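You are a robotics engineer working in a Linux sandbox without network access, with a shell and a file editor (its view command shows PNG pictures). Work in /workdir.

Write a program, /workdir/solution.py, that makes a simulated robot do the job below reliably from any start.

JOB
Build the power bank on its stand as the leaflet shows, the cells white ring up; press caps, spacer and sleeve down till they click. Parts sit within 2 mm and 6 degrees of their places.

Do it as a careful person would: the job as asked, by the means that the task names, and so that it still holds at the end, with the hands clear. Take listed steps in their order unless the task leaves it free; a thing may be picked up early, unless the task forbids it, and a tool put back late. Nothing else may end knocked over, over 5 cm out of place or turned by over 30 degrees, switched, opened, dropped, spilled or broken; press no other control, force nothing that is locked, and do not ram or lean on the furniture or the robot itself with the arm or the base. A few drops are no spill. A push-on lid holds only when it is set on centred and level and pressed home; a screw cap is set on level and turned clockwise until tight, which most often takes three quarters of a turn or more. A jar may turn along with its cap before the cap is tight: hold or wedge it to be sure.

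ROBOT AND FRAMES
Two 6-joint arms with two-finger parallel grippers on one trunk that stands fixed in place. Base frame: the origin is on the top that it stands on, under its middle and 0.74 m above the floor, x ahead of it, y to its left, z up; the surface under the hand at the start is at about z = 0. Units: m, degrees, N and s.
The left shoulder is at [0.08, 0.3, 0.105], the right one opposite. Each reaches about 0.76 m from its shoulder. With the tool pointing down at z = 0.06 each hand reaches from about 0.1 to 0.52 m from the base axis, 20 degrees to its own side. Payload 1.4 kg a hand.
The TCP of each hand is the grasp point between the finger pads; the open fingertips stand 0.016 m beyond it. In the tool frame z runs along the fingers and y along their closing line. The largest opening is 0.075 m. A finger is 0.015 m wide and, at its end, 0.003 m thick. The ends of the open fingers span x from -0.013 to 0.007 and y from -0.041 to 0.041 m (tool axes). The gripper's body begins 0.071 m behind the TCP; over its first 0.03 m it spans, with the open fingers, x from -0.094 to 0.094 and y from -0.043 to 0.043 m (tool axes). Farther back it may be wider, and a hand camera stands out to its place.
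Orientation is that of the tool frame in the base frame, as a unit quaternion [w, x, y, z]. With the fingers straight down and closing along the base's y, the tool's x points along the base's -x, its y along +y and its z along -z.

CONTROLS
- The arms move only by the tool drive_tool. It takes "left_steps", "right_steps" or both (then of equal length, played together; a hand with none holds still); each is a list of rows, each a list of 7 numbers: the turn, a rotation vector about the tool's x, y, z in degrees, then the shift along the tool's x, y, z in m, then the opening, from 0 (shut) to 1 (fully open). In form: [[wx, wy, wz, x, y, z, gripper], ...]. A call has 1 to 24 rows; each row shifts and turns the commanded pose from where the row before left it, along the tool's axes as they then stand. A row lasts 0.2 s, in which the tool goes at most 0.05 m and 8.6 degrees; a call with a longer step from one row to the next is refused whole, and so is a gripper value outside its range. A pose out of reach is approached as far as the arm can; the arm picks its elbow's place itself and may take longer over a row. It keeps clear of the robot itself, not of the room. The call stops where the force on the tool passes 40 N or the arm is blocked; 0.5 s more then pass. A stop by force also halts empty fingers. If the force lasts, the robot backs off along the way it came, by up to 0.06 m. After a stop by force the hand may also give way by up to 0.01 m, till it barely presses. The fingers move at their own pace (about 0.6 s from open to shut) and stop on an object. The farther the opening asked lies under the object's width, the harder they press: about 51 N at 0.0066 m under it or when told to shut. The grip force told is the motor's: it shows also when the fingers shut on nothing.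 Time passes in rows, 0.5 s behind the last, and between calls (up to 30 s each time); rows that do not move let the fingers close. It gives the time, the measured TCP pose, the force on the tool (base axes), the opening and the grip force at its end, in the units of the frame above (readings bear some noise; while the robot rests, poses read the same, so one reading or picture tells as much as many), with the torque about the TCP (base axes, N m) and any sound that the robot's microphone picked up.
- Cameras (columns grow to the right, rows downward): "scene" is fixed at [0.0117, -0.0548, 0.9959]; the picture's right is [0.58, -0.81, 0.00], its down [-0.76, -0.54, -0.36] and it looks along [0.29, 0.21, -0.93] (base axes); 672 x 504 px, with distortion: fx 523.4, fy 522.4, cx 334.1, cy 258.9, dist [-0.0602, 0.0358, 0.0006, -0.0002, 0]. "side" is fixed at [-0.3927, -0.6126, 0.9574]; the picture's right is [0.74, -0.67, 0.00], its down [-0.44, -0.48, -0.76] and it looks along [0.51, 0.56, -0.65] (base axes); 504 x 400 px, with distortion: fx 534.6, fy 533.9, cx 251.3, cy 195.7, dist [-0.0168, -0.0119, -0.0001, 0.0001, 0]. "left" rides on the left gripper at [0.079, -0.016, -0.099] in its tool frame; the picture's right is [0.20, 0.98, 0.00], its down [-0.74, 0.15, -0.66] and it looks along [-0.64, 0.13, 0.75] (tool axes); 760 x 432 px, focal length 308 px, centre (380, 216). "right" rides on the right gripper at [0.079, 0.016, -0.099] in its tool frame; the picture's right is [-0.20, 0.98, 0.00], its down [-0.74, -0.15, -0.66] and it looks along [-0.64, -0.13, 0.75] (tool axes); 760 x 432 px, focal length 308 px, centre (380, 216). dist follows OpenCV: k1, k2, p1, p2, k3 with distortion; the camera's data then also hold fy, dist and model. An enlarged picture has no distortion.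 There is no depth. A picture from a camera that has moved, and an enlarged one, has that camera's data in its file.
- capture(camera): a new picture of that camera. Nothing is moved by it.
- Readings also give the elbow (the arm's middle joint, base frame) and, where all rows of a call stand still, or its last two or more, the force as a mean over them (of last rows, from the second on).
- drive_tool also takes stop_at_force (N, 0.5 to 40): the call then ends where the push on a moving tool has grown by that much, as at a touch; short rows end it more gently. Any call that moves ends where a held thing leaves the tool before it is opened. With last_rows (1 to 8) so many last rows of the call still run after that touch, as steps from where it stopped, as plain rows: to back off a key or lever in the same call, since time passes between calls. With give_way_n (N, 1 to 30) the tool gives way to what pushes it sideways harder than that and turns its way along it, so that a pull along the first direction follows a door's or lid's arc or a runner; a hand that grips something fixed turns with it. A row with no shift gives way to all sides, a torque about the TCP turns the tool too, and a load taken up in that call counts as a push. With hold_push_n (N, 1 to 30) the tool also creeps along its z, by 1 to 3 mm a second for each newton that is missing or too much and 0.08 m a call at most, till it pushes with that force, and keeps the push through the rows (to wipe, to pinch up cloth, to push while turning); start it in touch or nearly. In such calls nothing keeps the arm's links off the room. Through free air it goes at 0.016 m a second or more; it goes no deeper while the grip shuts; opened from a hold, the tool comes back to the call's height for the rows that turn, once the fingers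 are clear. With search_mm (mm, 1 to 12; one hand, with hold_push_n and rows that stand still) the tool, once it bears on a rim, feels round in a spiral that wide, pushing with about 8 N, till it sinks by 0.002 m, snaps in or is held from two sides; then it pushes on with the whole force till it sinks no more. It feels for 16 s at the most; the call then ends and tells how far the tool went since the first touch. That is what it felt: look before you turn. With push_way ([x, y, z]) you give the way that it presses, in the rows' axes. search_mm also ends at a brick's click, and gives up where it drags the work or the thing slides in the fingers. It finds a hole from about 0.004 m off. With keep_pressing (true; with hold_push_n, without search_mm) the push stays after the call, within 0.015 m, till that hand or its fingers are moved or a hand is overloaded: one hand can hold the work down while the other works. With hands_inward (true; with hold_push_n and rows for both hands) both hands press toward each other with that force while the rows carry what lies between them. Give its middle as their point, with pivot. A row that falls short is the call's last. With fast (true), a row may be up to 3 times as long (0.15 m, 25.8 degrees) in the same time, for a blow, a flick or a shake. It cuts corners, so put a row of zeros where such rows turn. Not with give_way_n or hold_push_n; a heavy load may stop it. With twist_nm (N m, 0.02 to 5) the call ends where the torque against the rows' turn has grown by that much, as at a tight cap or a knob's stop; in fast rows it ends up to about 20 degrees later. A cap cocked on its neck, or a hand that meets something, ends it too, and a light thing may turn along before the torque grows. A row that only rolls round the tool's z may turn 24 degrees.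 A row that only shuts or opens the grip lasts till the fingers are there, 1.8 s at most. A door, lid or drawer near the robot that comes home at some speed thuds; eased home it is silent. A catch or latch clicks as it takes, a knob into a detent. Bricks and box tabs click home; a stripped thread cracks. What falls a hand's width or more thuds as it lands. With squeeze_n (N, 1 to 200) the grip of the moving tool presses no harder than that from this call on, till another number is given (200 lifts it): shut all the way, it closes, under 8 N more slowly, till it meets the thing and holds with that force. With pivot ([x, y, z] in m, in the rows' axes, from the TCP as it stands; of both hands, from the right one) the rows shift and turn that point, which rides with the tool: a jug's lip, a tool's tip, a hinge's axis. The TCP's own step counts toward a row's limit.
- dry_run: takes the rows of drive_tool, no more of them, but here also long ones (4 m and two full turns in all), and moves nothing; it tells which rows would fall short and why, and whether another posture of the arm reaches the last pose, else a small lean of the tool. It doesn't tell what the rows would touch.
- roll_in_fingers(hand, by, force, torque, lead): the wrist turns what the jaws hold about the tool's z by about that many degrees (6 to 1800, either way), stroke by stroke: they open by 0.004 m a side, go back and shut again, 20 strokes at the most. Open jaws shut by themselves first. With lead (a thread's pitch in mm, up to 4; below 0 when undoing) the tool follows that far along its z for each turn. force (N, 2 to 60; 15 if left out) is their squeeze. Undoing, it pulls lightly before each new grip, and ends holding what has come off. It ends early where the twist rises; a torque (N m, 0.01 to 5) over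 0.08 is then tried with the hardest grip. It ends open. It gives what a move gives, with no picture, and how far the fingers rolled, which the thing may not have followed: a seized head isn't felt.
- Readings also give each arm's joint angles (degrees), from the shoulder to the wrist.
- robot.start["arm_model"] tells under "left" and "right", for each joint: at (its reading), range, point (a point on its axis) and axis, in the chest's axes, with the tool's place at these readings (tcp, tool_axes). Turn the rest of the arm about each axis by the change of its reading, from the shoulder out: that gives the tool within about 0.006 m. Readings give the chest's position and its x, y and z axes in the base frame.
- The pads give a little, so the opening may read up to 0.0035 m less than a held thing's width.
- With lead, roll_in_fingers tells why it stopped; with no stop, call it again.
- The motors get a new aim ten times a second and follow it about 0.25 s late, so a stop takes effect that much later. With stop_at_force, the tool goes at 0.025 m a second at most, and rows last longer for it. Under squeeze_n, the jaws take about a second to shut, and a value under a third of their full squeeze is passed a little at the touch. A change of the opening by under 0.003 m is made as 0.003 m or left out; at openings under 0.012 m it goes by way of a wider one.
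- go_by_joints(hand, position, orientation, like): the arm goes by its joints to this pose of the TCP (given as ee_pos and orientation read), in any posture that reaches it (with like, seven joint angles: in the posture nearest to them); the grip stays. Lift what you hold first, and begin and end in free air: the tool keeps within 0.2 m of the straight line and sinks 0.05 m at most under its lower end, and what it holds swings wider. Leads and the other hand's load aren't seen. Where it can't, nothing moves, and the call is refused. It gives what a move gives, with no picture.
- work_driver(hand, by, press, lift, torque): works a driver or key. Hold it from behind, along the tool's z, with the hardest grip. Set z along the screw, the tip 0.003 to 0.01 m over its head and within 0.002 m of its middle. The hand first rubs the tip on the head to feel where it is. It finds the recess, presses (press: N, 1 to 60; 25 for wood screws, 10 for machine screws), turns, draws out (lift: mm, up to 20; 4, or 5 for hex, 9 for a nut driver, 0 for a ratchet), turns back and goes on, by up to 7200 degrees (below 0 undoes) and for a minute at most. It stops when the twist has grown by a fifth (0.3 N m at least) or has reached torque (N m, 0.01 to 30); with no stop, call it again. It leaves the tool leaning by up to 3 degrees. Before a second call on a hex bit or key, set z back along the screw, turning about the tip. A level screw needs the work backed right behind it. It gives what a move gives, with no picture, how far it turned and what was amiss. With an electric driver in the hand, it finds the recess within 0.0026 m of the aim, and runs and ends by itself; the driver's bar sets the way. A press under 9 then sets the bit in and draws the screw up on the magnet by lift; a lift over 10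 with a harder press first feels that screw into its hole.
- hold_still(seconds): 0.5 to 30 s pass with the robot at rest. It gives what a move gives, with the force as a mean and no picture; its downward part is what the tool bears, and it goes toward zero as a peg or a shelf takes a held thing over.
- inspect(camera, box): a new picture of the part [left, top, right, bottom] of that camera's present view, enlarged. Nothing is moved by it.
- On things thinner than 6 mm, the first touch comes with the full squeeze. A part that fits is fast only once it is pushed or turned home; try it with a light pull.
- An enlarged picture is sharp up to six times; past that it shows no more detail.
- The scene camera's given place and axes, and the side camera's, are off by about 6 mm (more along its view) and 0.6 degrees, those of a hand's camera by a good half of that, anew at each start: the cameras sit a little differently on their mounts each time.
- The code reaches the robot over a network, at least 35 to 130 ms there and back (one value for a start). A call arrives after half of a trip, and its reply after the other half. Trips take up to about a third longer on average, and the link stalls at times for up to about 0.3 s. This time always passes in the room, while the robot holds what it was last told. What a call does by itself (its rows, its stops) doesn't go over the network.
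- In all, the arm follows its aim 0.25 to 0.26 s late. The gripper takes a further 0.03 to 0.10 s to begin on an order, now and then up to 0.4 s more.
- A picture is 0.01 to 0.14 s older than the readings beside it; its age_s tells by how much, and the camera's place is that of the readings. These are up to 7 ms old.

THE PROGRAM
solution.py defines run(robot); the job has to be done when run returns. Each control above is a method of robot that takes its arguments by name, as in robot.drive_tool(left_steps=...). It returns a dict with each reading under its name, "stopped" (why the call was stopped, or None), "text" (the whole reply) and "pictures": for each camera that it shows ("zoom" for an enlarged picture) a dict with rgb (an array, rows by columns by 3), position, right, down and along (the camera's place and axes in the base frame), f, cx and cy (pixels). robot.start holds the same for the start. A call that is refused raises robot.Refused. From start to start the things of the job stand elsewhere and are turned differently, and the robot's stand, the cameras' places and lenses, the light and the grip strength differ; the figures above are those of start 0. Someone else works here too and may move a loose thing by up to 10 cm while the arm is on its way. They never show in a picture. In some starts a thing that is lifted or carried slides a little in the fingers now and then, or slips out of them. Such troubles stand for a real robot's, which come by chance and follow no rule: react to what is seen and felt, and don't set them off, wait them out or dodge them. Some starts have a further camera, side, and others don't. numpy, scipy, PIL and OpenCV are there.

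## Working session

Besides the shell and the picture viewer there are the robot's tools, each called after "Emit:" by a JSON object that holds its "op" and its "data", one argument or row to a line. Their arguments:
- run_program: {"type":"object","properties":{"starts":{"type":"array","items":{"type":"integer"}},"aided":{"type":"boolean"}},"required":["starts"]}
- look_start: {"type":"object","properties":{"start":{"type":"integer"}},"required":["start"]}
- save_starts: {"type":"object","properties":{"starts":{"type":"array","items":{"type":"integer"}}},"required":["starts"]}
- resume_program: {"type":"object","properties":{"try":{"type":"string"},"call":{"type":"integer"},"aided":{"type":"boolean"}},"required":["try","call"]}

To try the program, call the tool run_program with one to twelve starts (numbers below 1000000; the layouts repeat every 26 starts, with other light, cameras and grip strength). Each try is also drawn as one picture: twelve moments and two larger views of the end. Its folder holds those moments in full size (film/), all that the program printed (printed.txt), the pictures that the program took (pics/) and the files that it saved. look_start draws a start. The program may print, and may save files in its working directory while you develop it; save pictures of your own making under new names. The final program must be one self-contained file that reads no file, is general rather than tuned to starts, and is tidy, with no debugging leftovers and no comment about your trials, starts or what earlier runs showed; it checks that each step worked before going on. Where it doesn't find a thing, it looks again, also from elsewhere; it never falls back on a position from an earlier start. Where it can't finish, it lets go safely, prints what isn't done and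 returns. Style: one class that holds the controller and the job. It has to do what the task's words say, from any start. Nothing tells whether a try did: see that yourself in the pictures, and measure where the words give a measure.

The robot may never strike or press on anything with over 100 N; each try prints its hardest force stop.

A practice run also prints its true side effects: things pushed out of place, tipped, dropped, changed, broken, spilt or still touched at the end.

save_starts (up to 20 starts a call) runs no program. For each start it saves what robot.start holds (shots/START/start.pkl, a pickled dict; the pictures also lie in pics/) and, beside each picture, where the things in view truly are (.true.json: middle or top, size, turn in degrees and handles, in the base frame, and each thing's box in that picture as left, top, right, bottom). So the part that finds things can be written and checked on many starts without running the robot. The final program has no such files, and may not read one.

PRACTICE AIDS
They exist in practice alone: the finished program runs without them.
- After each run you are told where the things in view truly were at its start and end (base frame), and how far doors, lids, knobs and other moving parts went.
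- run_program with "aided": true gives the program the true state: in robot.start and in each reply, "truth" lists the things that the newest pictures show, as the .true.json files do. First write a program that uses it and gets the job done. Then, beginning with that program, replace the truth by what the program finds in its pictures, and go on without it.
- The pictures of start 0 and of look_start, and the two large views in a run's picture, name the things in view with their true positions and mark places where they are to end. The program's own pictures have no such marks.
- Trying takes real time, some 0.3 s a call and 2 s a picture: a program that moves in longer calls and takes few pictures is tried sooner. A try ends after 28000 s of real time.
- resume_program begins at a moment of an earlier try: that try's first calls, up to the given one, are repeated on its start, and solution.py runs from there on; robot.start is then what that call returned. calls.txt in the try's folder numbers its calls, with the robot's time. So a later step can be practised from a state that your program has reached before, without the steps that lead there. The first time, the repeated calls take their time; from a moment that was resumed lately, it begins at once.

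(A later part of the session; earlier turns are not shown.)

View /workdir/runs/056_start125/film.png

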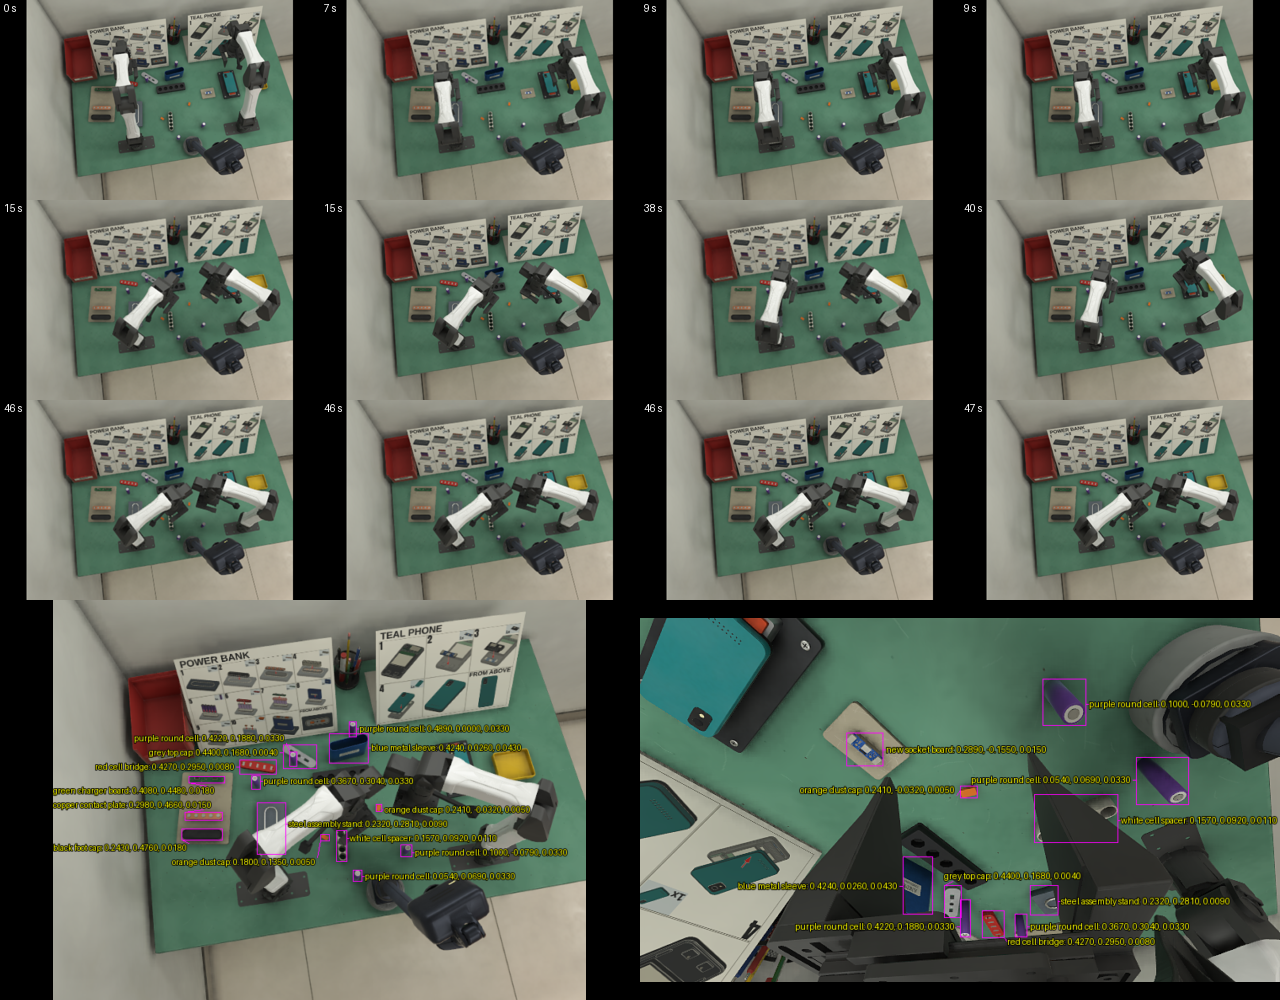

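```bash
cd /workdir; wc -l src/*.py; cat src/g_class.py
```

```text
   129 src/a_geom.py
    82 src/b_arm.py
    56 src/c_shapes.py
   400 src/d_vision.py
   107 src/e_room.py
   205 src/f_job.py
   743 src/g_class.py
   246 src/h_plan.py
   589 src/i_handle.py
  2557 total


class Trouble(Exception):
    """A step has not worked."""


class PowerBankBuilder:
    """Keeps one Kalman estimate of the arms' errors, the cameras and the parts, and builds by it."""

    def __init__(self, robot):
        self.robot, self.reading = robot, robot.start
        self.cov, self.nodes = np.zeros((0, 0)), []
        self.hands = [self.new_hand(name) for name in BASES]
        self.scene = self.new_camera('scene', None, spread(7, 7, 12, 0.7, 0.7, 0.7))
        self.things = [self.new_node(kind, None, None, np.eye(6), shape=MODELS[kind], part=PARTS[kind], seat=None,
                                     last=None, tried=[], strayed=False) for kind in SEARCH_ORDER]
        self.stand = self.things[0]
        self.stand.seat = np.eye(4)
        self.heights, self.cards = np.full(COLUMNS.shape[:2], np.inf), np.zeros(COLUMNS.shape[:2], bool)
        self.field, self.clicks, self.failures, self.attempt, self.caution = None, 0, [], None, CAUTION
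        self.troubles = np.zeros(len(self.things), int)
        self.setbacks = (Trouble, robot.Refused, np.linalg.LinAlgError)

    # ------------------------------------------------------------ the estimate

    def new_node(self, kind, parent, pose, cov, **more):
        node = Record(kind=kind, parent=parent, pose=pose, slot=slice(len(self.cov), len(self.cov) + len(cov)), **more)
        self.cov = block_diag(self.cov, cov)
        self.nodes.append(node)
        return node

    def new_hand(self, name):
        """A hand's errors are a lasting offset and a passing play for each joint."""
        hand = self.new_node('hand', None, None, np.diag(np.r_[OFFSETS, np.full(6, PLAY)] ** 2), name=name,
                             base=BASES[name], error=np.zeros((2, 6)), read=self.joints(name),
                             sag=np.zeros(6), friction=FRICTION, lag_cov=np.tile(np.diag([0.5 * DEG, 0.15 * DEG]) ** 2, (6, 1, 1)), opening=OPEN, held=None, anchored=False)
        hand.aim = hand.read
        hand.camera = self.new_camera(name, hand, spread(4, 4, 4, 0.4, 0.4, 0.4))
        return hand

    def new_camera(self, name, parent, cov):
        picture = self.robot.start['pictures'][name]
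        gain = table_gain(picture['rgb'])
        return self.new_node('camera', parent, inv(self.pose(parent)) @ camera_pose(picture), cov, name=name,
                             gain=np.ones(3) if gain is None else gain, f=picture['f'],
                             centre=np.array([picture['cx'], picture['cy']]), size=np.array(picture['rgb'].shape[1::-1]))

    def pose(self, node):
        if node is None:
            return np.eye(4)
        if node.kind == 'hand':
            return forward(node.base, node.read + node.error.sum(0))
        return self.pose(node.parent) @ node.pose

    def rates(self, node):
        """How a node moves, in its own axes, with each error of the estimate."""
        if node is None:
            return np.zeros((6, len(self.cov)))
        rates = self.rates(node.parent)
        if node.kind == 'hand':
            rates[:, node.slot] = np.tile(jacobian(node.base, node.read + node.error.sum(0)), 2)
        else:
            rates = adjoint(inv(node.pose)) @ rates
            rates[:, node.slot] += np.eye(6)
        return rates

    def relative(self, a, b):
        """The pose of b in the axes of a, and its rates."""
        Z = inv(self.pose(a)) @ self.pose(b)
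        return Z, self.rates(b) - adjoint(inv(Z)) @ self.rates(a)

    def doubt(self, a, b):
        """How far from its estimate b may well be, as seen from a."""
        H = self.relative(a, b)[1][:3]
        return np.sqrt(np.trace(H @ self.cov @ H.T))

    def update(self, H, information, pull):
        PH = self.cov @ H.T
        gain = PH @ np.linalg.inv(np.eye(len(H)) + information @ H @ PH)
        self.cov = self.cov - gain @ information @ PH.T
        self.cov = (self.cov + self.cov.T) / 2
        change = gain @ pull
        for node in self.nodes:
            if node.kind == 'hand':
                node.error = node.error + change[node.slot].reshape(2, 6)
            elif node.pose is not None:
                node.pose = nudge(node.pose, change[node.slot])

    def expect(self, a, b, X, *sigma):
        """Takes it as measured that b has the pose X in the axes of a."""
        Z, H = self.relative(a, b)
        information = np.linalg.inv(spread(*sigma))
        self.update(H, information, information @ offset(Z, X))

    def restart(self, node, parent, pose, cov):
        node.parent, node.pose = parent, pose
        self.cov[node.slot], self.cov[:, node.slot] = 0, 0
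        self.cov[node.slot, node.slot] = cov

    def redefine(self, node, parent, pose, H):
        T = np.eye(len(self.cov))
        T[node.slot] = H
        node.parent, node.pose, self.cov = parent, pose, T @ self.cov @ T.T

    def attach(self, node, parent):
        self.redefine(node, parent, *self.relative(parent, node))

    def loosen(self, node, cov):
        self.cov[node.slot, node.slot] += cov

    def found(self, *kinds):
        return [t for t in self.things if t.pose is not None and (not kinds or t.kind in kinds)]

    def distance(self, thing, points):
        return prism_distance(self.pose(thing), thing.shape.high, thing.shape.rounding, points)

    def built(self, *kinds):
        return [t for t in self.found(*kinds) if t.seat is not None]

    # ------------------------------------------------------------ seeing

    def photograph(self, camera, things=()):
        """All of a camera's view, or the part of it that shows the given things."""
        low, high = np.zeros(2), camera.size
        if things:
            where = np.vstack([pixels(camera, apply(self.relative(camera, t)[0], t.shape.corners)) for t in things])
            where = np.clip(where, 0, camera.size)
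            half = camera.size / 2 * np.clip(np.max((np.ptp(where, axis=0) + 40) / camera.size), 0.25 if camera.parent else 0.17, 1)
            middle = np.clip((where.min(0) + where.max(0)) / 2, half, camera.size - half)
            low, high = middle - half, middle + half
        picture = self.robot.inspect(camera=camera.name, box=np.r_[low, high].tolist())['pictures']['zoom']
        gain = table_gain(picture['rgb'])
        camera.gain = camera.gain if gain is None else gain
        return Record(image=picture['rgb'] * camera.gain.astype(np.float32), f=picture['f'], camera=camera,
                      centre=np.array([picture['cx'], picture['cy']]) - 0.5,
                      fingers=[(inv(camera.pose), jaws(self.width(camera.parent)), 1.0 * MM)] if camera.parent else [])

    def overview(self):
        """A sharp view from the scene camera."""
        whole = self.robot.capture(camera='scene')['pictures']['scene']
        tile = self.scene.size / 3
        boxes = [np.clip(np.r_[tile * at - 3, tile * np.add(at, 1) + 3], 0, np.tile(self.scene.size, 2))
                 for at in itertools.product(range(3), repeat=2)]
        view = mosaic(whole, [self.robot.inspect(camera='scene', box=b.tolist())['pictures']['zoom'] for b in boxes], 3)
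        view.camera, view.fingers = self.scene, []
        self.loosen(self.scene, spread(0.5, 0.5, 0.5, 0.03, 0.03, 0.03))
        return view

    def kept(self, view):
        """Ties a hand's view to the place where it was taken, so that it still serves after the hand has moved."""
        node = self.new_node('camera', view.camera, np.eye(4), STILL)
        self.attach(node, None)
        view.camera = node
        return view

    def blockers(self, view, thing, Z):
        """The fingers and the things that may stand before the given one in the view."""
        def extent(X, shape):
            middle = apply(X, (shape.low + shape.high) / 2)
            return unit(middle), np.arcsin(min(np.linalg.norm(shape.high - shape.low) / 2 / np.linalg.norm(middle), 1))

        way, size = extent(Z, thing.shape)
        blockers, to_camera = list(view.fingers), inv(self.pose(view.camera))
        aloft = thing.parent is not None or apply(self.pose(thing), thing.shape.corners)[:, 2].min() > 0.008
        for other in self.found():
            Y = to_camera @ self.pose(other)
            other_way, other_size = extent(Y, other.shape)
            open_to_view = other is thing or other is self.stand and aloft or (other.kind, thing.kind) == ('foot cap', 'plate')
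            if not open_to_view and way @ other_way > np.cos(size + other_size):
                blockers.append((Y, other.shape, 0.5 * MM))
        return blockers

    def absorb(self, view, thing, fit):
        Z, H = self.relative(view.camera, thing)
        slop = spread(0.1, 0.1, 0.15, 0.3, 0.3, 100) if thing.kind == 'cell' else spread(0.1, 0.1, 0.15, 0.2, 0.1, 0.1)
        soften = np.linalg.inv((5 if thing.kind in ('stand', 'holder') else 1) * np.eye(6) + fit.information @ slop)
        self.update(H, soften @ fit.information, soften @ (fit.information @ offset(Z, fit.pose) + fit.pull))

    def mistaken(self, thing, X):
        """Whether another part of the thing's kind is known to be at the pose X."""
        middles = [apply(self.pose(other), other.shape.middle) for other in self.found(thing.kind) if other is not thing]
        return any(np.linalg.norm(middle - apply(X, thing.shape.middle)) < 0.008 for middle in middles)

    def measure(self, view, thing, moved):
        """The fit of a thing in the view, where enough of it shows."""
        Z, H = self.relative(view.camera, thing)
        if not np.any(inside(view, pixels(view, apply(Z, thing.shape.corners)))):
            return None
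        prior = 1.5 * (H @ self.cov @ H.T + moved) + spread(0.4, 0.4, 0.4, 0.3, 0.3, 0.3)
        fit = fit_pose(view, Z, thing.shape, prior, self.blockers(view, thing, Z))
        self.note('observe', view, thing, Z, fit, fit is not None and fit.match > 0.6)
        if fit and self.mistaken(thing, self.pose(view.camera) @ fit.pose):
            return None
        if fit and np.trace(prior[:3, :3]) > 0.016 ** 2:
            return fit if fit.match + min(fit.share, 0.75) / 2 > 1.13 else None
        return fit if fit and (fit.share >= 0.15 or fit.count >= 25 and fit.match > 0.8) else None

    def observe(self, view, thing, least=0.6, moves=(STILL,)):
        """Corrects the estimate by how the thing shows in the view, and tells whether it does. It may have
        moved by any of the given spreads, but each wider one has to fit clearly better."""
        best = None
        for moved in moves:
            fit = self.measure(view, thing, moved) if least < 1 else None
            if fit and fit.match >= least:
                best, least = (fit, moved), fit.match
            least += 0.1
        if best:
            self.loosen(thing, best[1])
            self.absorb(view, thing, best[0])
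        return best is not None

    def study_fingers(self, hand):
        """Finds where the camera sits on the hand, from the fingertips in its view."""
        shape = jaws(self.width(hand))
        tips = self.new_node('tips', hand, np.eye(4), STILL, shape=model(shape.bodies[:2]))
        for things in ([], [tips]):
            view = self.photograph(hand.camera, things)
            Z, H = self.relative(hand.camera, hand)
            fit = fit_pose(view, Z, shape, 1.5 * H @ self.cov @ H.T + spread(0.3, 0.3, 0.3, 0.1, 0.1, 0.1))
            if fit and fit.match > 0.85:
                self.absorb(view, hand, fit)

    def read_label(self, view, sleeve):
        """Gives the sleeve the axes in which its label, a little nearer to the top end, fits best."""
        Z = self.relative(view.camera, sleeve)[0]
        fits = [fit_pose(view, Z @ end, sleeve.shape, spread(2, 2, 2, 1, 1, 1), view.fingers) for end in ENDS]
        self.note('label', [fit and round(fit.match, 2) for fit in fits])
        self.relabel(sleeve, ENDS[np.argmax([fit.match if fit else 0 for fit in fits])])

    def read_ends(self, views, cell):
        """Turns the cell's axes over where its white ring shows at the other end, and tells whether it does."""
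        upright, overturned = (sum(cell_end(view, self.relative(view.camera, cell)[0] @ twin) for view in views)
                               for twin in cell.part.twins)
        self.note('ends', upright, overturned)
        if overturned > upright:
            self.relabel(cell, cell.part.twins[1])
        return overturned > upright

    def candidates(self, view, thing):
        """Fits of the thing at the places where its colour shows, each with a score."""
        eye, part, shape = self.pose(view.camera), thing.part, thing.shape
        rests = part.rests if thing.kind == 'sleeve' else [part.waits]
        found = []
        for rest in rests:
            upright = rest[2, 2] > 0.7
            spin = 0.01 if thing.kind == 'cell' and upright else 5
            sigma = (5, 5, 7, 0.7, 0.7, spin) if view.camera is self.scene else (6, 6, 10, 2.5, 2.5, spin)
            places = likely_places(coarsened(view), eye, thing.kind, rest, SEARCH_ORDER.count(thing.kind) + 3)
            for X in (place @ flip @ rest for place in places for flip in FLIPS[:2 - upright]):
                fit = None if self.taken(X, shape) else fit_pose(view, inv(eye) @ X, shape, level_spread(X, *sigma), view.fingers)
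                if fit:
                    found.append(Record(view=view, fit=fit, place=X, score=fit.match * min(1, fit.share / 0.7)))
        return found

    def taken(self, X, shape):
        """Whether a known thing or the robot itself is where the shape would be."""
        middle = apply(X, (shape.low + shape.high) / 2)
        return (any(self.distance(t, middle) < 0.012 for t in self.found())
                or any(prism_distance(Y, (r, r, height), r, middle) < 0.003 for Y, r, height in FIXTURES))

    def search(self, views):
        """Looks for the missing things in the views."""
        options, unseen = {}, []
        for thing in (t for t in self.things if t.pose is None and t.last is None):
            if thing.kind not in options:
                options[thing.kind] = sorted((c for view in views for c in self.candidates(view, thing) if c.score > 0.62),
                                             key=lambda c: c.score + 0.1 * (c.view.camera is self.scene))
            while options[thing.kind] and thing.pose is None:
                best = options[thing.kind].pop()
                eye = self.pose(best.view.camera)
                X = eye @ best.fit.pose
                way = X[:3, 3] - eye[:3, 3]
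                rest = flat(*(eye[:3, 3] + way * (best.place[2, 3] - eye[2, 3]) / way[2]),
                            yaw_of(X @ inv(best.place))) @ frame(best.place[:3, :3])
                if not self.taken(rest, thing.shape):
                    self.restart(thing, None, rest, STILL)
                    self.unsure(thing, 40, 2.5 if thing.kind == 'bridge' else 0.4, 0.3, 10)
< truncated lines 289-490 >
..._go()
            thing.pose = None

    def in_place(self, thing, overview):
        """Whether a fitted part still sits in its seat, as far as the overview or else a look from close by shows."""
        if self.observe(overview, thing, 0.8):
            return True
        absent = False
        for hand in self.close_views(thing):
            self.observe(self.photograph(hand.camera), self.stand, 0.7, (STILL, SHOVE))
            fit = self.measure(self.photograph(hand.camera, [thing]), thing, STILL)
            if fit and fit.share >= 0.3:
                if fit.match > 0.6:
                    return True
                absent = True
        return not absent

    def uppermost(self):
        """The fitted parts that only rest in their seats, kind by kind from the top down."""
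        layers = [self.built(kind) for kind in reversed(PARTS) if self.built(kind)]
        return list(itertools.takewhile(lambda things: things[0].part.seats and not things[0].part.snaps, layers))

    def stack_height(self):
        return max(t.seat[2, 3] + t.shape.high[2] for t in self.built())

    # ------------------------------------------------------------ moving

    def joints(self, name):
        angles = np.array(self.reading[name + '_joint angles'])[[0, 1, 3, 4, 5, 6]]
        return (angles - [0, 0, 90, 0, 90, 0]) * SIGNS[name] * DEG

    def width(self, hand):
        return self.reading[hand.name + '_width']

    def take_reading(self, reading):
        """A joint that has turned has a new play, and its offset has changed a little."""
        self.reading = reading
        self.clicks += reading['text'].count('snap')
        for hand in self.hands:
            read = self.joints(hand.name)
            travel, hand.read = np.abs(read - hand.read), read
            stays = np.exp(-travel / (0.6 * DEG))
            keep = np.ones(len(self.cov))
            keep[hand.slot] = np.r_[np.ones(6), stays]
            self.cov *= np.outer(keep, keep)
            hand.error[1] *= stays
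            drift = DRIFT ** 2 * (travel + 0.5 * travel[1:4].sum())
            self.loosen(hand, np.diag(np.r_[drift, PLAY ** 2 * (1 - stays ** 2)]))

    def anchor(self, hand):
        """Makes the present pose the commanded one, from which all rows are counted."""
        aim = hand.read
        X = forward(hand.base, aim)
        self.take_reading(self.robot.go_by_joints(hand=hand.name, position=X[:3, 3].tolist(),
                                                  orientation=np.roll(Rotation.from_matrix(X[:3, :3]).as_quat(), 1).tolist(),
                                                  like=list(self.reading[hand.name + '_joint angles'])))
        hand.aim, hand.anchored = aim, True

    def send(self, hand, aims, **options):
        """Leads the arm's command through the given joint angles. Close to the robot's body it asks first."""
        path = [hand.aim]
        for goal in aims:
            count = next(n for n in itertools.count(2) if np.all(strides(hand.base, np.linspace(path[-1], goal, n)) <= 1.05))
            path += list(np.linspace(path[-1], goal, count)[1:])
        for first in range(0, len(path) - 1, 24):
            stretch = np.array(path[first:first + 25])
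            rows = {hand.name + '_steps': [[*(d[3:] / DEG).tolist(), *d[:3].tolist(), hand.opening / OPEN]
                                           for d in steps(hand.base, stretch)]}
            if hand.anchored and body_room(hand, stretch).min() < 0.015 and 'fall short' in self.robot.dry_run(**rows)['text']:
                self.caution = min(self.caution + CAUTION, 4 * CAUTION)
                raise Trouble(f'the {hand.name} arm would meet the robot')
            self.take_reading(self.robot.drive_tool(**rows, **options))
            if self.reading['stopped'] or 'out of reach' in self.reading['text']:
                hand.aim, hand.anchored = hand.read, False
                if 'left the tool' in self.reading['text'] and hand.held:
                    self.lose(hand)
                raise Trouble(f'the {hand.name} arm was stopped: {self.reading["stopped"] or "out of reach"}')
            hand.aim = stretch[-1]

    def follow(self, hand, goals, scatter=2.0, **options):
        """Leads each joint through the goals, ahead of them by the angle that its friction takes. What is
        missed at the end corrects the tracked command and the friction, unless scatter is None (in touch)."""
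        goals = np.array(goals)
        still = np.abs(goals - hand.read).max(0) < 0.06 * DEG
        aims, at, side, run, total = [], hand.read, np.zeros(6), np.zeros(6), 0
        for goal in goals:
            way = np.where(still | (np.abs(goal - at) < 1e-6), side, np.sign(goal - at))
            run, total = np.abs(goal - at) + run * (way == side), total + np.abs(goal - at).max()
            at, side = goal, way
            aims.append(np.clip(goal + hand.sag + hand.friction * side, *LIMITS))
        trail = np.array([hand.aim] + aims)
        try:
            self.send(hand, aims, **options)
            if scatter and strides(hand.base, [hand.read, goals[-1]]).max() > 0.8:
                raise Trouble(f'the {hand.name} arm is blocked')
        except Trouble:
            if 'left the tool' not in self.reading['text']:
                self.send(hand, trail[max(np.abs(trail - hand.read).sum(1).argmin() - 1, 0)::-1])
            raise
        hand.lag_cov += np.diag([0.2 * DEG, 0.12 * DEG]) ** 2 * total
        if scatter and self.push(hand) < TOUCH:
            rates = np.c_[np.ones(6), side] * (run > 0.8 * DEG)[:, None]
            PH = np.einsum('jab,jb->ja', hand.lag_cov, rates)
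            gain = PH / (np.sum(PH * rates, 1) + (scatter * SCATTER) ** 2)[:, None]
            change = gain * np.clip(goals[-1] - hand.read, -2 * DEG, 2 * DEG)[:, None]
            hand.lag_cov -= gain[:, :, None] * PH[:, None]
            hand.sag = np.clip(hand.sag + change[:, 0], -3.5 * DEG, 3.5 * DEG)
            hand.friction = np.clip(hand.friction + change[:, 1], 0.3 * FRICTION, 2 * FRICTION)

    def move(self, hand, stops, pace=1.0, **options):
        """Turns the joints to each stop in turn, easing in and out."""
        goals = [hand.read]
        for stop in stops:
            count = int(strides(hand.base, np.linspace(goals[-1], stop, 5)).sum(0).max() * 1.6 / pace) + 2
            goals += list(goals[-1] + np.outer(eased(count), stop - goals[-1]))
        self.follow(hand, goals[1:], **options)

    def glide(self, hand, X, speed=0.03, start=None, **options):
        """Takes the tool along a straight line to the pose X, from where it is or else from the given start."""
        start = self.pose(hand) if start is None else start
        d = offset(start, X)
        count = int(max(np.linalg.norm(d[:3]), 0.15 * np.linalg.norm(d[3:])) / speed / 0.2) + 3
        self.follow(hand, [self.posture(hand, nudge(start, t * d)) for t in eased(count)], **options)

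    def approach(self, hand, goal):
        """Brings the joints that are off the goal to it, slowly and always from the same side."""
        back = BACK * (np.abs(goal - hand.read) > 1e-9)
        start = np.maximum(goal - back, LIMITS[0])
        self.follow(hand, [*(hand.read + np.outer(eased(3 + int(np.abs(start - hand.read).max() / (3 * DEG))), start - hand.read)),
                           *(goal + np.outer(np.linspace(1, 0, 10) ** 2, start - goal))], 1.0)

    def lower(self, hand, X, within, short=4 * MM):
        """Takes the tool straight down to the pose X, and mends its height with the shoulder. It may stop
        short by so much where it meets something."""
        self.glide(hand, X, 0.02)
        for _ in range(7):
            miss = offset(X, self.pose(hand))
            self.note('lowered', miss)
            high = self.pose(hand)[2, 3] - X[2, 3]
            if self.push(hand) > TOUCH:
                if high < short:
                    return
                self.send(hand, [hand.read + hand.sag])
                self.rise(hand, 0.02)
                raise Trouble(f'the {hand.name} fingers have landed on something')
            if abs(miss[0]) > 3.5 * MM or abs(miss[1]) > 2.5 * MM:
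                self.glide(hand, frame(p=0.008 * upward(X)) @ X)
                self.glide(hand, X, 0.01)
            elif abs(high) > within:
                self.approach(hand, hand.read + SHOULDER_ONLY * high / self.reach(hand))
            else:
                return

    def reach(self, hand):
        """The shoulder's lever."""
        return np.linalg.norm(self.pose(hand)[:2, 3] - hand.base[:2]) - SHOULDER[0]

    def give(self, hand):
        """How far the command has to lie under what the tool bears on for a push of a few newtons."""
        return np.clip(0.07 * self.reach(hand) ** 2, 0.004, 0.012)

    def grip(self, hand, opening, **options):
        hand.opening = float(np.clip(opening, 0, OPEN))
        self.send(hand, [hand.aim], **options)

    def posture(self, hand, X):
        """The joint readings that bring the tool to the pose X, or as near to it as they can. Where a joint
        is at its limit, the place of the fingertips counts for more than their direction."""
        inward = unit((hand.base - X[:3, 3]) * [1, 1, 0] - EZ * max(X[2, 3] - 0.2, 0))
        while np.isnan(q := inverse(hand.base, X)).any():
            X = frame(p=0.01 * inward) @ X
            if not inward @ (hand.base - X[:3, 3]) > 0:
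                raise Trouble('a pose is out of reach')
        error, weights = hand.error.sum(0), np.diag([1, 1, 1, 0.03, 0.03, 0.03]) @ adjoint(shift(z=-TIP))
        low, high = np.maximum(LIMITS[0] + DEG + error, np.minimum(q, STRETCHED)), LIMITS[1] - DEG + error
        for _ in range(0 if np.all(q == q.clip(low, high)) else 4):
            q = q.clip(low, high)
            A = weights @ jacobian(hand.base, q) * ((q > low) & (q < high))
            q = q + np.linalg.solve(A.T @ A + 1e-4 * np.eye(6), A.T @ weights @ offset(forward(hand.base, q), X))
        return q.clip(low, high) - error

    def stance(self, hand, bearing, radius=0.2, lean=3):
        """The folded arm, its hand over everything on the table."""
        return inverse(hand.base, flat(*hand.base, bearing) @ shift(radius, 0, 0.165) @ turn(EY, -lean * DEG) @ DOWN)

    def room(self):
        if self.field is None:
            self.field = distance_field(self.heights)
        return self.field

    def clearance(self, hand, q, near=(), width=None):
        """The room that the arm has to spare in each posture. The fingers may touch the near things. With
        a width, it is that of the empty hand, so wide open, when the other arm is out of the way."""
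        q, carried = np.nan_to_num(q), hand_balls(hand, width or max(hand.opening, self.width(hand)))
        if hand.held and not width:
            carried = np.vstack([carried, load_balls(hand.held.pose, hand.held.shape)])
        centres, radii, spare = arm_balls(hand.base, q + hand.error.sum(0), carried)
        gaps = np.minimum(room_distance(self.room(), centres) + 0.005, centres[..., 2] + 0.01 * (radii < 0.004))
        for X, radius, height in FIXTURES:
            own = (np.arange(len(radii)) >= len(carried)) & np.allclose(X[:3, 3], hand.base)
            gaps = np.minimum(gaps, prism_distance(X, (radius, radius, height), radius, centres) - np.minimum(radii, 0.015) + own)
        for thing in self.found():
            if all(thing is not h.held for h in self.hands):
                exempt = (radii < 0.015) * any(thing is t for t in near)
                topples = thing.kind == 'cell' and thing.parent is None and abs(thing.pose[2, 2]) > 0.7
                gaps = np.minimum(gaps, self.distance(thing, centres) + exempt - 3 * MM * topples)
        if not width:
            mate = self.mate(hand)
            for centre, radius, _ in zip(*arm_balls(mate.base, mate.read + mate.error.sum(0), ROUGH_HAND)):
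                gaps = np.minimum(gaps, np.linalg.norm(centres - centre, axis=-1) - radius - 0.02)
        return np.minimum((gaps - radii - spare).min(-1), body_room(hand, q + hand.sag) - self.caution)

    def mate(self, hand):
        return self.hands[hand is self.hands[0]]

    def route(self, hand, goal):
        """Stops on a clear way to the goal: lifted and drawn in as far as the things on the way demand."""
        def lifted(q):
            X = forward(hand.base, q + hand.error.sum(0))
            inward = unit((hand.base - X[:3, 3]) * [1, 1, 0])
            room = max(np.linalg.norm(X[:2, 3] - hand.base[:2]) - 0.2, -0.1)
            stops = [self.posture(hand, frame(p=EZ * up + inward * min(back, room)) @ X)
                     for up in (0.03, 0.06, 0.1, 0.15, 0.2) for back in (0, 0.06, 0.14, 0.3) if back < 2 * up]
            return [q] + [stop for stop in stops if abs(stop[0] - q[0]) < 50 * DEG]

        ends = np.array([hand.read, goal])
        tips, slim = forward(hand.base, ends)[:, :3, 3], np.minimum(self.clearance(hand, ends), 0.02)

        def spare(a, b):
            q = np.linspace(a, b, int(np.abs(b - a).max() / (4 * DEG)) + 3)
            away = np.linalg.norm(forward(hand.base, q)[:, None, :3, 3] - tips, axis=2)
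            wanted = np.minimum(slim - 0.003 + 0.12 * away, 0.022).min(1)
            return min((self.clearance(hand, q) - wanted).min(), 0)

        def length(a, b):
            return np.abs((b - a) * [2, 3, 2, 1, 1, 0.7]).max() + 0.1 * (a is not b)

        starts, finishes = ([(q, spare(end, q) if k else 0) for k, q in enumerate(lifted(end))] for end in ends)
        ways = sorted(itertools.product(starts, finishes), key=lambda w: (
            length(starts[0][0], w[0][0]) + length(w[0][0], w[1][0]) + length(w[1][0], finishes[0][0])))
        best, stops = -np.inf, None
        for (a, room_a), (b, room_b) in ways:
            if min(room_a, room_b) > best and (room := min(room_a, room_b, spare(a, b))) > best:
                best, stops = room, [a, b, goal]
            if best == 0:
                break
        self.note('route', hand, best, stops)
        return [q for q, before in zip(stops, [hand.read] + stops) if np.abs(q - before).max() > 1e-9], best

    def travel(self, hand, goal):
        if not hand.anchored and self.clearance(hand, hand.read) > 0.008:
            self.anchor(hand)
        stops, room = self.route(hand, goal)
        if room < -0.015:
            raise Trouble(f'the {hand.name} arm has no clear way')
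        if stops:
            self.move(hand, stops, 0.3 if room < -0.004 else 0.8 if hand.held else 1.0)

    def park(self, hand, outward=60):
        """Folds the arm and swings it outward by so many degrees, or as near to that as there is room."""
        stances = np.array([self.stance(hand, np.sign(hand.base[1]) * a * DEG) for a in np.linspace(outward, 0, 5)])
        best = stances[np.minimum(self.clearance(hand, stances, width=OPEN), 0.03).argmax()]
        if np.abs(best - hand.read).max() > 3 * DEG:
            self.travel(hand, best)
```

```bash
cd /workdir; sed -n 286,495p src/g_class.py
```

```text
        eye = self.pose(view.camera)
        coarse = coarsened(view)
        ground = cv2.morphologyEx(coloured(coarse, 'table', 'card').astype(np.uint8), cv2.MORPH_OPEN, np.ones((3, 3), np.uint8))
        for thing in self.found():
            if view.camera is self.scene or thing.part.thin:
                ground |= silhouette(coarse, inv(eye) @ self.pose(thing), thing.shape, 0.006)
        ground = cv2.morphologyEx(ground, cv2.MORPH_CLOSE, np.ones((7, 7), np.uint8))
        self.heights = np.minimum(self.heights, free_heights(coarse, eye, ground > 0))
        if view.camera is self.scene:
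            self.cards |= lookup(coarse, coloured(coarse, 'card'), apply(inv(eye), FEET))
        for thing in self.found():
            self.heights[self.distance(thing, FEET + EZ * apply(self.pose(thing), EZ * thing.shape.high / 2)[2]) < 0.012] = 0
        self.field = None

    def survey(self):
        """Folds the arms and finds the parts and the free room."""
        views = []
        for hand in self.hands:
            bearing = hand.read[0]
            self.anchor(hand)
            self.move(hand, [self.stance(hand, bearing, 0.32, 10), self.stance(hand, bearing)])
            self.study_fingers(hand)
        for bearings in ((0, 45), (20, 60)):
            for inward in bearings:
                for hand in self.hands:
                    self.move(hand, [self.stance(hand, -np.sign(hand.base[1]) * inward * DEG)])
                views += [self.kept(self.photograph(hand.camera)) for hand in self.hands] + [self.overview()]
            self.search(views)
            if all(t.pose is not None for t in self.things if t.kind != 'holder'):
                break
        if self.stand.pose is None:
            raise Trouble('the stand is not in sight')
        for view in views:
            if self.doubt(view.camera, self.stand) < 0.008:
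                self.carve(view)

    # ------------------------------------------------------------ things that have fallen or were moved

    def miss(self, thing):
        """Notes that a thing is no longer where it was."""
        thing.last = apply(self.pose(thing), thing.shape.middle)
        self.note('LOST', thing, thing.last)
        thing.pose, thing.seat, thing.strayed = None, None, True

    def gone(self, view, thing):
        """Whether bare ground shows in the view where the thing should be."""
        shown = silhouette(coarsened(view), self.relative(view.camera, thing)[0], thing.shape, 0)
        bare = coloured(coarsened(view), 'table', 'card')[shown]
        return len(bare) > 50 and bare.mean() > (0.7 if thing.part.thin and thing.part.seats else 0.35)

    def sights(self, views, thing):
        """Each view with its camera's pose and its votes for the missing thing. Known things of a like colour
        don't count for it, nor do the bright rims, contacts and labels of the others for a pale thing."""
        alike = next((kinds for kinds in LOOKALIKES if thing.kind in kinds), [thing.kind])
        others = [(self.pose(other), other) for other in self.found() if other is not thing]
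        known = [(apply(X, other.shape.corners), True) for X, other in others if other.kind in alike]
        if 'spacer' in alike:
            known += [(apply(X, points), True) for X, other in others for points, _ in other.shape.bodies[1:]]
            known += [(apply(X, points), False) for X, other in others for points, _ in other.shape.loops]
        sights = []
        for view in views:
            eye, coarse = self.pose(view.camera), coarsened(view)
            patches = [(apply(inv(eye), points), filled) for points, filled in known]
            if 'fingers' in alike:
                patches += [(apply(X, points), True) for X, fingers, _ in view.fingers for points, _ in fingers.bodies]
            sights.append((coarse, eye, colour_votes(coarse, thing.kind, covered(coarse, patches, 0.003), coarse.f / eye[2, 3])))
        return sights

    def close_views(self, thing):
        """Takes a hand to two places over the thing, from which it sees two sides of it at a slant."""
        eyes = np.array([(PEEKS @ hand.camera.pose)[:, :3, 3] for hand in self.hands])
        costs = excess(52 * DEG - np.arccos(unit(eyes)[..., 2]), (5 if thing.kind == 'dust cap' else 15) * DEG)
        costs += 3 * min(len(thing.tried), 3) * np.random.default_rng(len(thing.tried)).random(costs.shape)
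        seen = 0
        for _ in range(6):
            middle = apply(self.pose(thing), thing.shape.middle) + EZ * 0.3 * max(thing.shape.high[2] - 0.02, 0)
            X, lines = frame(p=middle) @ PEEKS, middle + np.multiply.outer(np.linspace(0.1, 0.6, 10), eyes)
            screened = np.any([self.distance(other, lines) < 0.008 for other in self.found() if other is not thing], (0, 1))
            total = self.crowding(X, 0, self.strain(X, 0) + costs + 15 * screened, [], OPEN)
            if total.min() > 70 or seen == 2:
                break
            h, k = np.unravel_index(total.argmin(), total.shape)
            hand, alike = self.hands[h], np.exp(-np.sum((eyes - eyes[h, k]) ** 2, -1) / 0.09 ** 2)
            hand.opening = OPEN
            self.park(self.mate(hand))
            try:
                self.travel(hand, self.posture(hand, X[k]))
            except Trouble:
                costs[h] += 30 * alike[h] ** 4
                continue
            costs += 30 * alike
            costs[1 - h] += 5
            seen += 1
            yield hand
        if not seen:
            raise Trouble('a place cannot be seen from close by')

    def supported(self, thing, X):
        """Whether there is room for the thing at the pose X, and anything for it to rest on."""
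        if room_distance(self.room(), apply(X, thing.shape.middle)[None] + 0.02 * EZ) < -0.005:
            return False
        points = placed(X, load_balls(np.eye(4), thing.shape))
        gaps = [self.distance(other, points).min() for other in self.found() if other is not thing]
        return points[:, 2].min() < 0.022 or min(gaps) < 0.012

    def identify(self, thing, poses, views):
        """Gives the thing the pose that explains the most edges in the views: one of the given ones, either way
        up, or a rest on the table or on a seat at their place. In doubt it rests, and upright."""
        def suppose(X, tilt):
            A = adjoint(shift(*thing.shape.middle) @ frame(X[:3, :3].T))
            self.restart(thing, None, X, A @ spread(4, 4, 4, tilt, tilt, 5) @ A.T)

        def rated(X, tilt):
            suppose(X, tilt)
            option = Record(pose=X, tilt=tilt, fitted=X, match=0, least=1, score=0)
            for view in views:
                if fit := self.measure(view, thing, STILL):
                    option.score += fit.count * max(2 * fit.match - 1, 0) * (1.2 if X[2, 2] > 0.7 else 1) * (1.1 if tilt == 1 else 1)
                    option.least = min(option.least, fit.match)
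                    if (match := fit.match * min(fit.share / 0.6, 1)) > option.match:
                        option.match, option.fitted = match, self.pose(view.camera) @ fit.pose
            return option

        twins, seats = thing.part.twins, [self.pose(self.stand) @ seat for seat in self.free_seats(thing.part)[::2]]
        rests = laid(thing.part, poses[0]) + [X for X in seats if np.linalg.norm(apply(X - poses[0], thing.shape.middle)) < 0.015]
        options = [rated(X @ twin, 6) for X in poses for twin in twins] + [rated(X, 1) for X in rests]
        for option in sorted(options, key=lambda option: option.score)[-2:]:
            options += [rated(option.fitted @ twin, 3) for twin in twins]
        self.note('identify', thing, ' '.join('%d%s:%d/%d' % (tilt_of(o.pose) / DEG, 'r' * (o.tilt == 1), o.score, o.match * 100) for o in options))
        best = max(options, key=lambda option: option.score)
        suppose(best.pose, best.tilt)
        tinted = any(np.sum(votes[silhouette(view, inv(eye) @ best.fitted, thing.shape, 0)] - 0.4) > 0
                     for view, eye, votes in self.sights(views, thing))
        if best.match < 0.7 or best.least < 0.55 or not tinted or not self.supported(thing, best.fitted):
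            return False
        if not any([self.observe(view, thing) for view in views]):
            return False
        if thing.kind == 'cell':
            self.read_ends(views, thing)
        X = self.pose(thing)
        lowest = apply(X, thing.shape.corners)[:, 2].min()
        if lowest < 3 * MM:
            self.update(X[2:3, :3] @ self.rates(thing)[:3], np.eye(1) / (0.5 * MM) ** 2, [-lowest / (0.5 * MM) ** 2])
        return True

    def leads(self, thing, views):
        """Rough poses of the missing thing: first the least tried, and of those the ones near its last place."""
        def best(region):
            return [X for X, merit in likely_poses(sights, thing.shape, thing.part.rests, region, 0.05)[:3] if merit > 0.06]

        def tries(X, places):
            return sum(np.linalg.norm((apply(X, thing.shape.middle) - place)[:2]) < 0.03 for place in places)

        sights, everywhere = self.sights(views, thing), np.c_[BENCH, [0, 0.03 + self.stack_height()]]
        poses, before = best(everywhere), len(thing.tried)
        if thing.last is not None:
            near = np.clip(thing.last + [[-0.13, -0.13, -1], [0.13, 0.13, 0.02]], *everywhere)
            poses = (best(near) or [shift(*thing.last[:2])]) + poses
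        for X in sorted(poses, key=lambda X: tries(X, thing.tried)):
            middle = apply(X, thing.shape.middle)
            fresh = tries(X, thing.tried) < 3 and not tries(X, thing.tried[before:])
            if fresh and room_distance(self.room(), middle[None] + 0.04 * EZ) > 0:
                self.note('rough', thing, middle)
                yield X
                thing.tried.append(middle)

    def examine(self, thing, X, views):
        """Looks from close by whether the thing lies near the pose X."""
        shape, wide, close = thing.shape, [], []
        self.restart(thing, None, X, STILL)
        region = np.c_[apply(X, shape.middle)[:2] + [[-0.08], [0.08]], [0, 0.03 + self.stack_height()]]
        for hand in self.close_views(thing):
            wide.append(self.kept(self.photograph(hand.camera)))
            for other in self.found():
                nearby = other.kind in ('stand', 'holder') or self.distance(other, apply(X, shape.middle)) < 0.08
                if nearby and other is not thing and other.parent is None:
                    self.observe(wide[-1], other, 0.8)
            poses = likely_poses(self.sights(wide + views, thing), shape, thing.part.rests, region, 0.004)[:3]
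            if poses[0][1] > 0.03:
                self.restart(thing, None, poses[0][0], STILL)
            close.append(self.kept(self.photograph(hand.camera, [thing])))
        self.note('closeup', thing, wide, close, views, [X for X, _ in poses])
        return self.identify(thing, [X for X, _ in poses], close)

    def track_down(self, thing, views):
        """Finds a thing that may lie anyhow: roughly by its colour, then by its edges."""
        for X in self.leads(thing, views):
            try:
                if self.examine(thing, X, views):
                    thing.last = None
                    return
            except Trouble as trouble:
                print(f'{thing.kind}: {trouble}')
                self.let_go()
            thing.pose = None

    def in_place(self, thing, overview):
        """Whether a fitted part still sits in its seat, as far as the overview or else a look from close by shows."""
        if self.observe(overview, thing, 0.8):
            return True
        absent = False
        for hand in self.close_views(thing):
            self.observe(self.photograph(hand.camera), self.stand, 0.7, (STILL, SHOVE))
            fit = self.measure(self.photograph(hand.camera, [thing]), thing, STILL)
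            if fit and fit.share >= 0.3:
                if fit.match > 0.6:
                    return True
                absent = True
        return not absent
```

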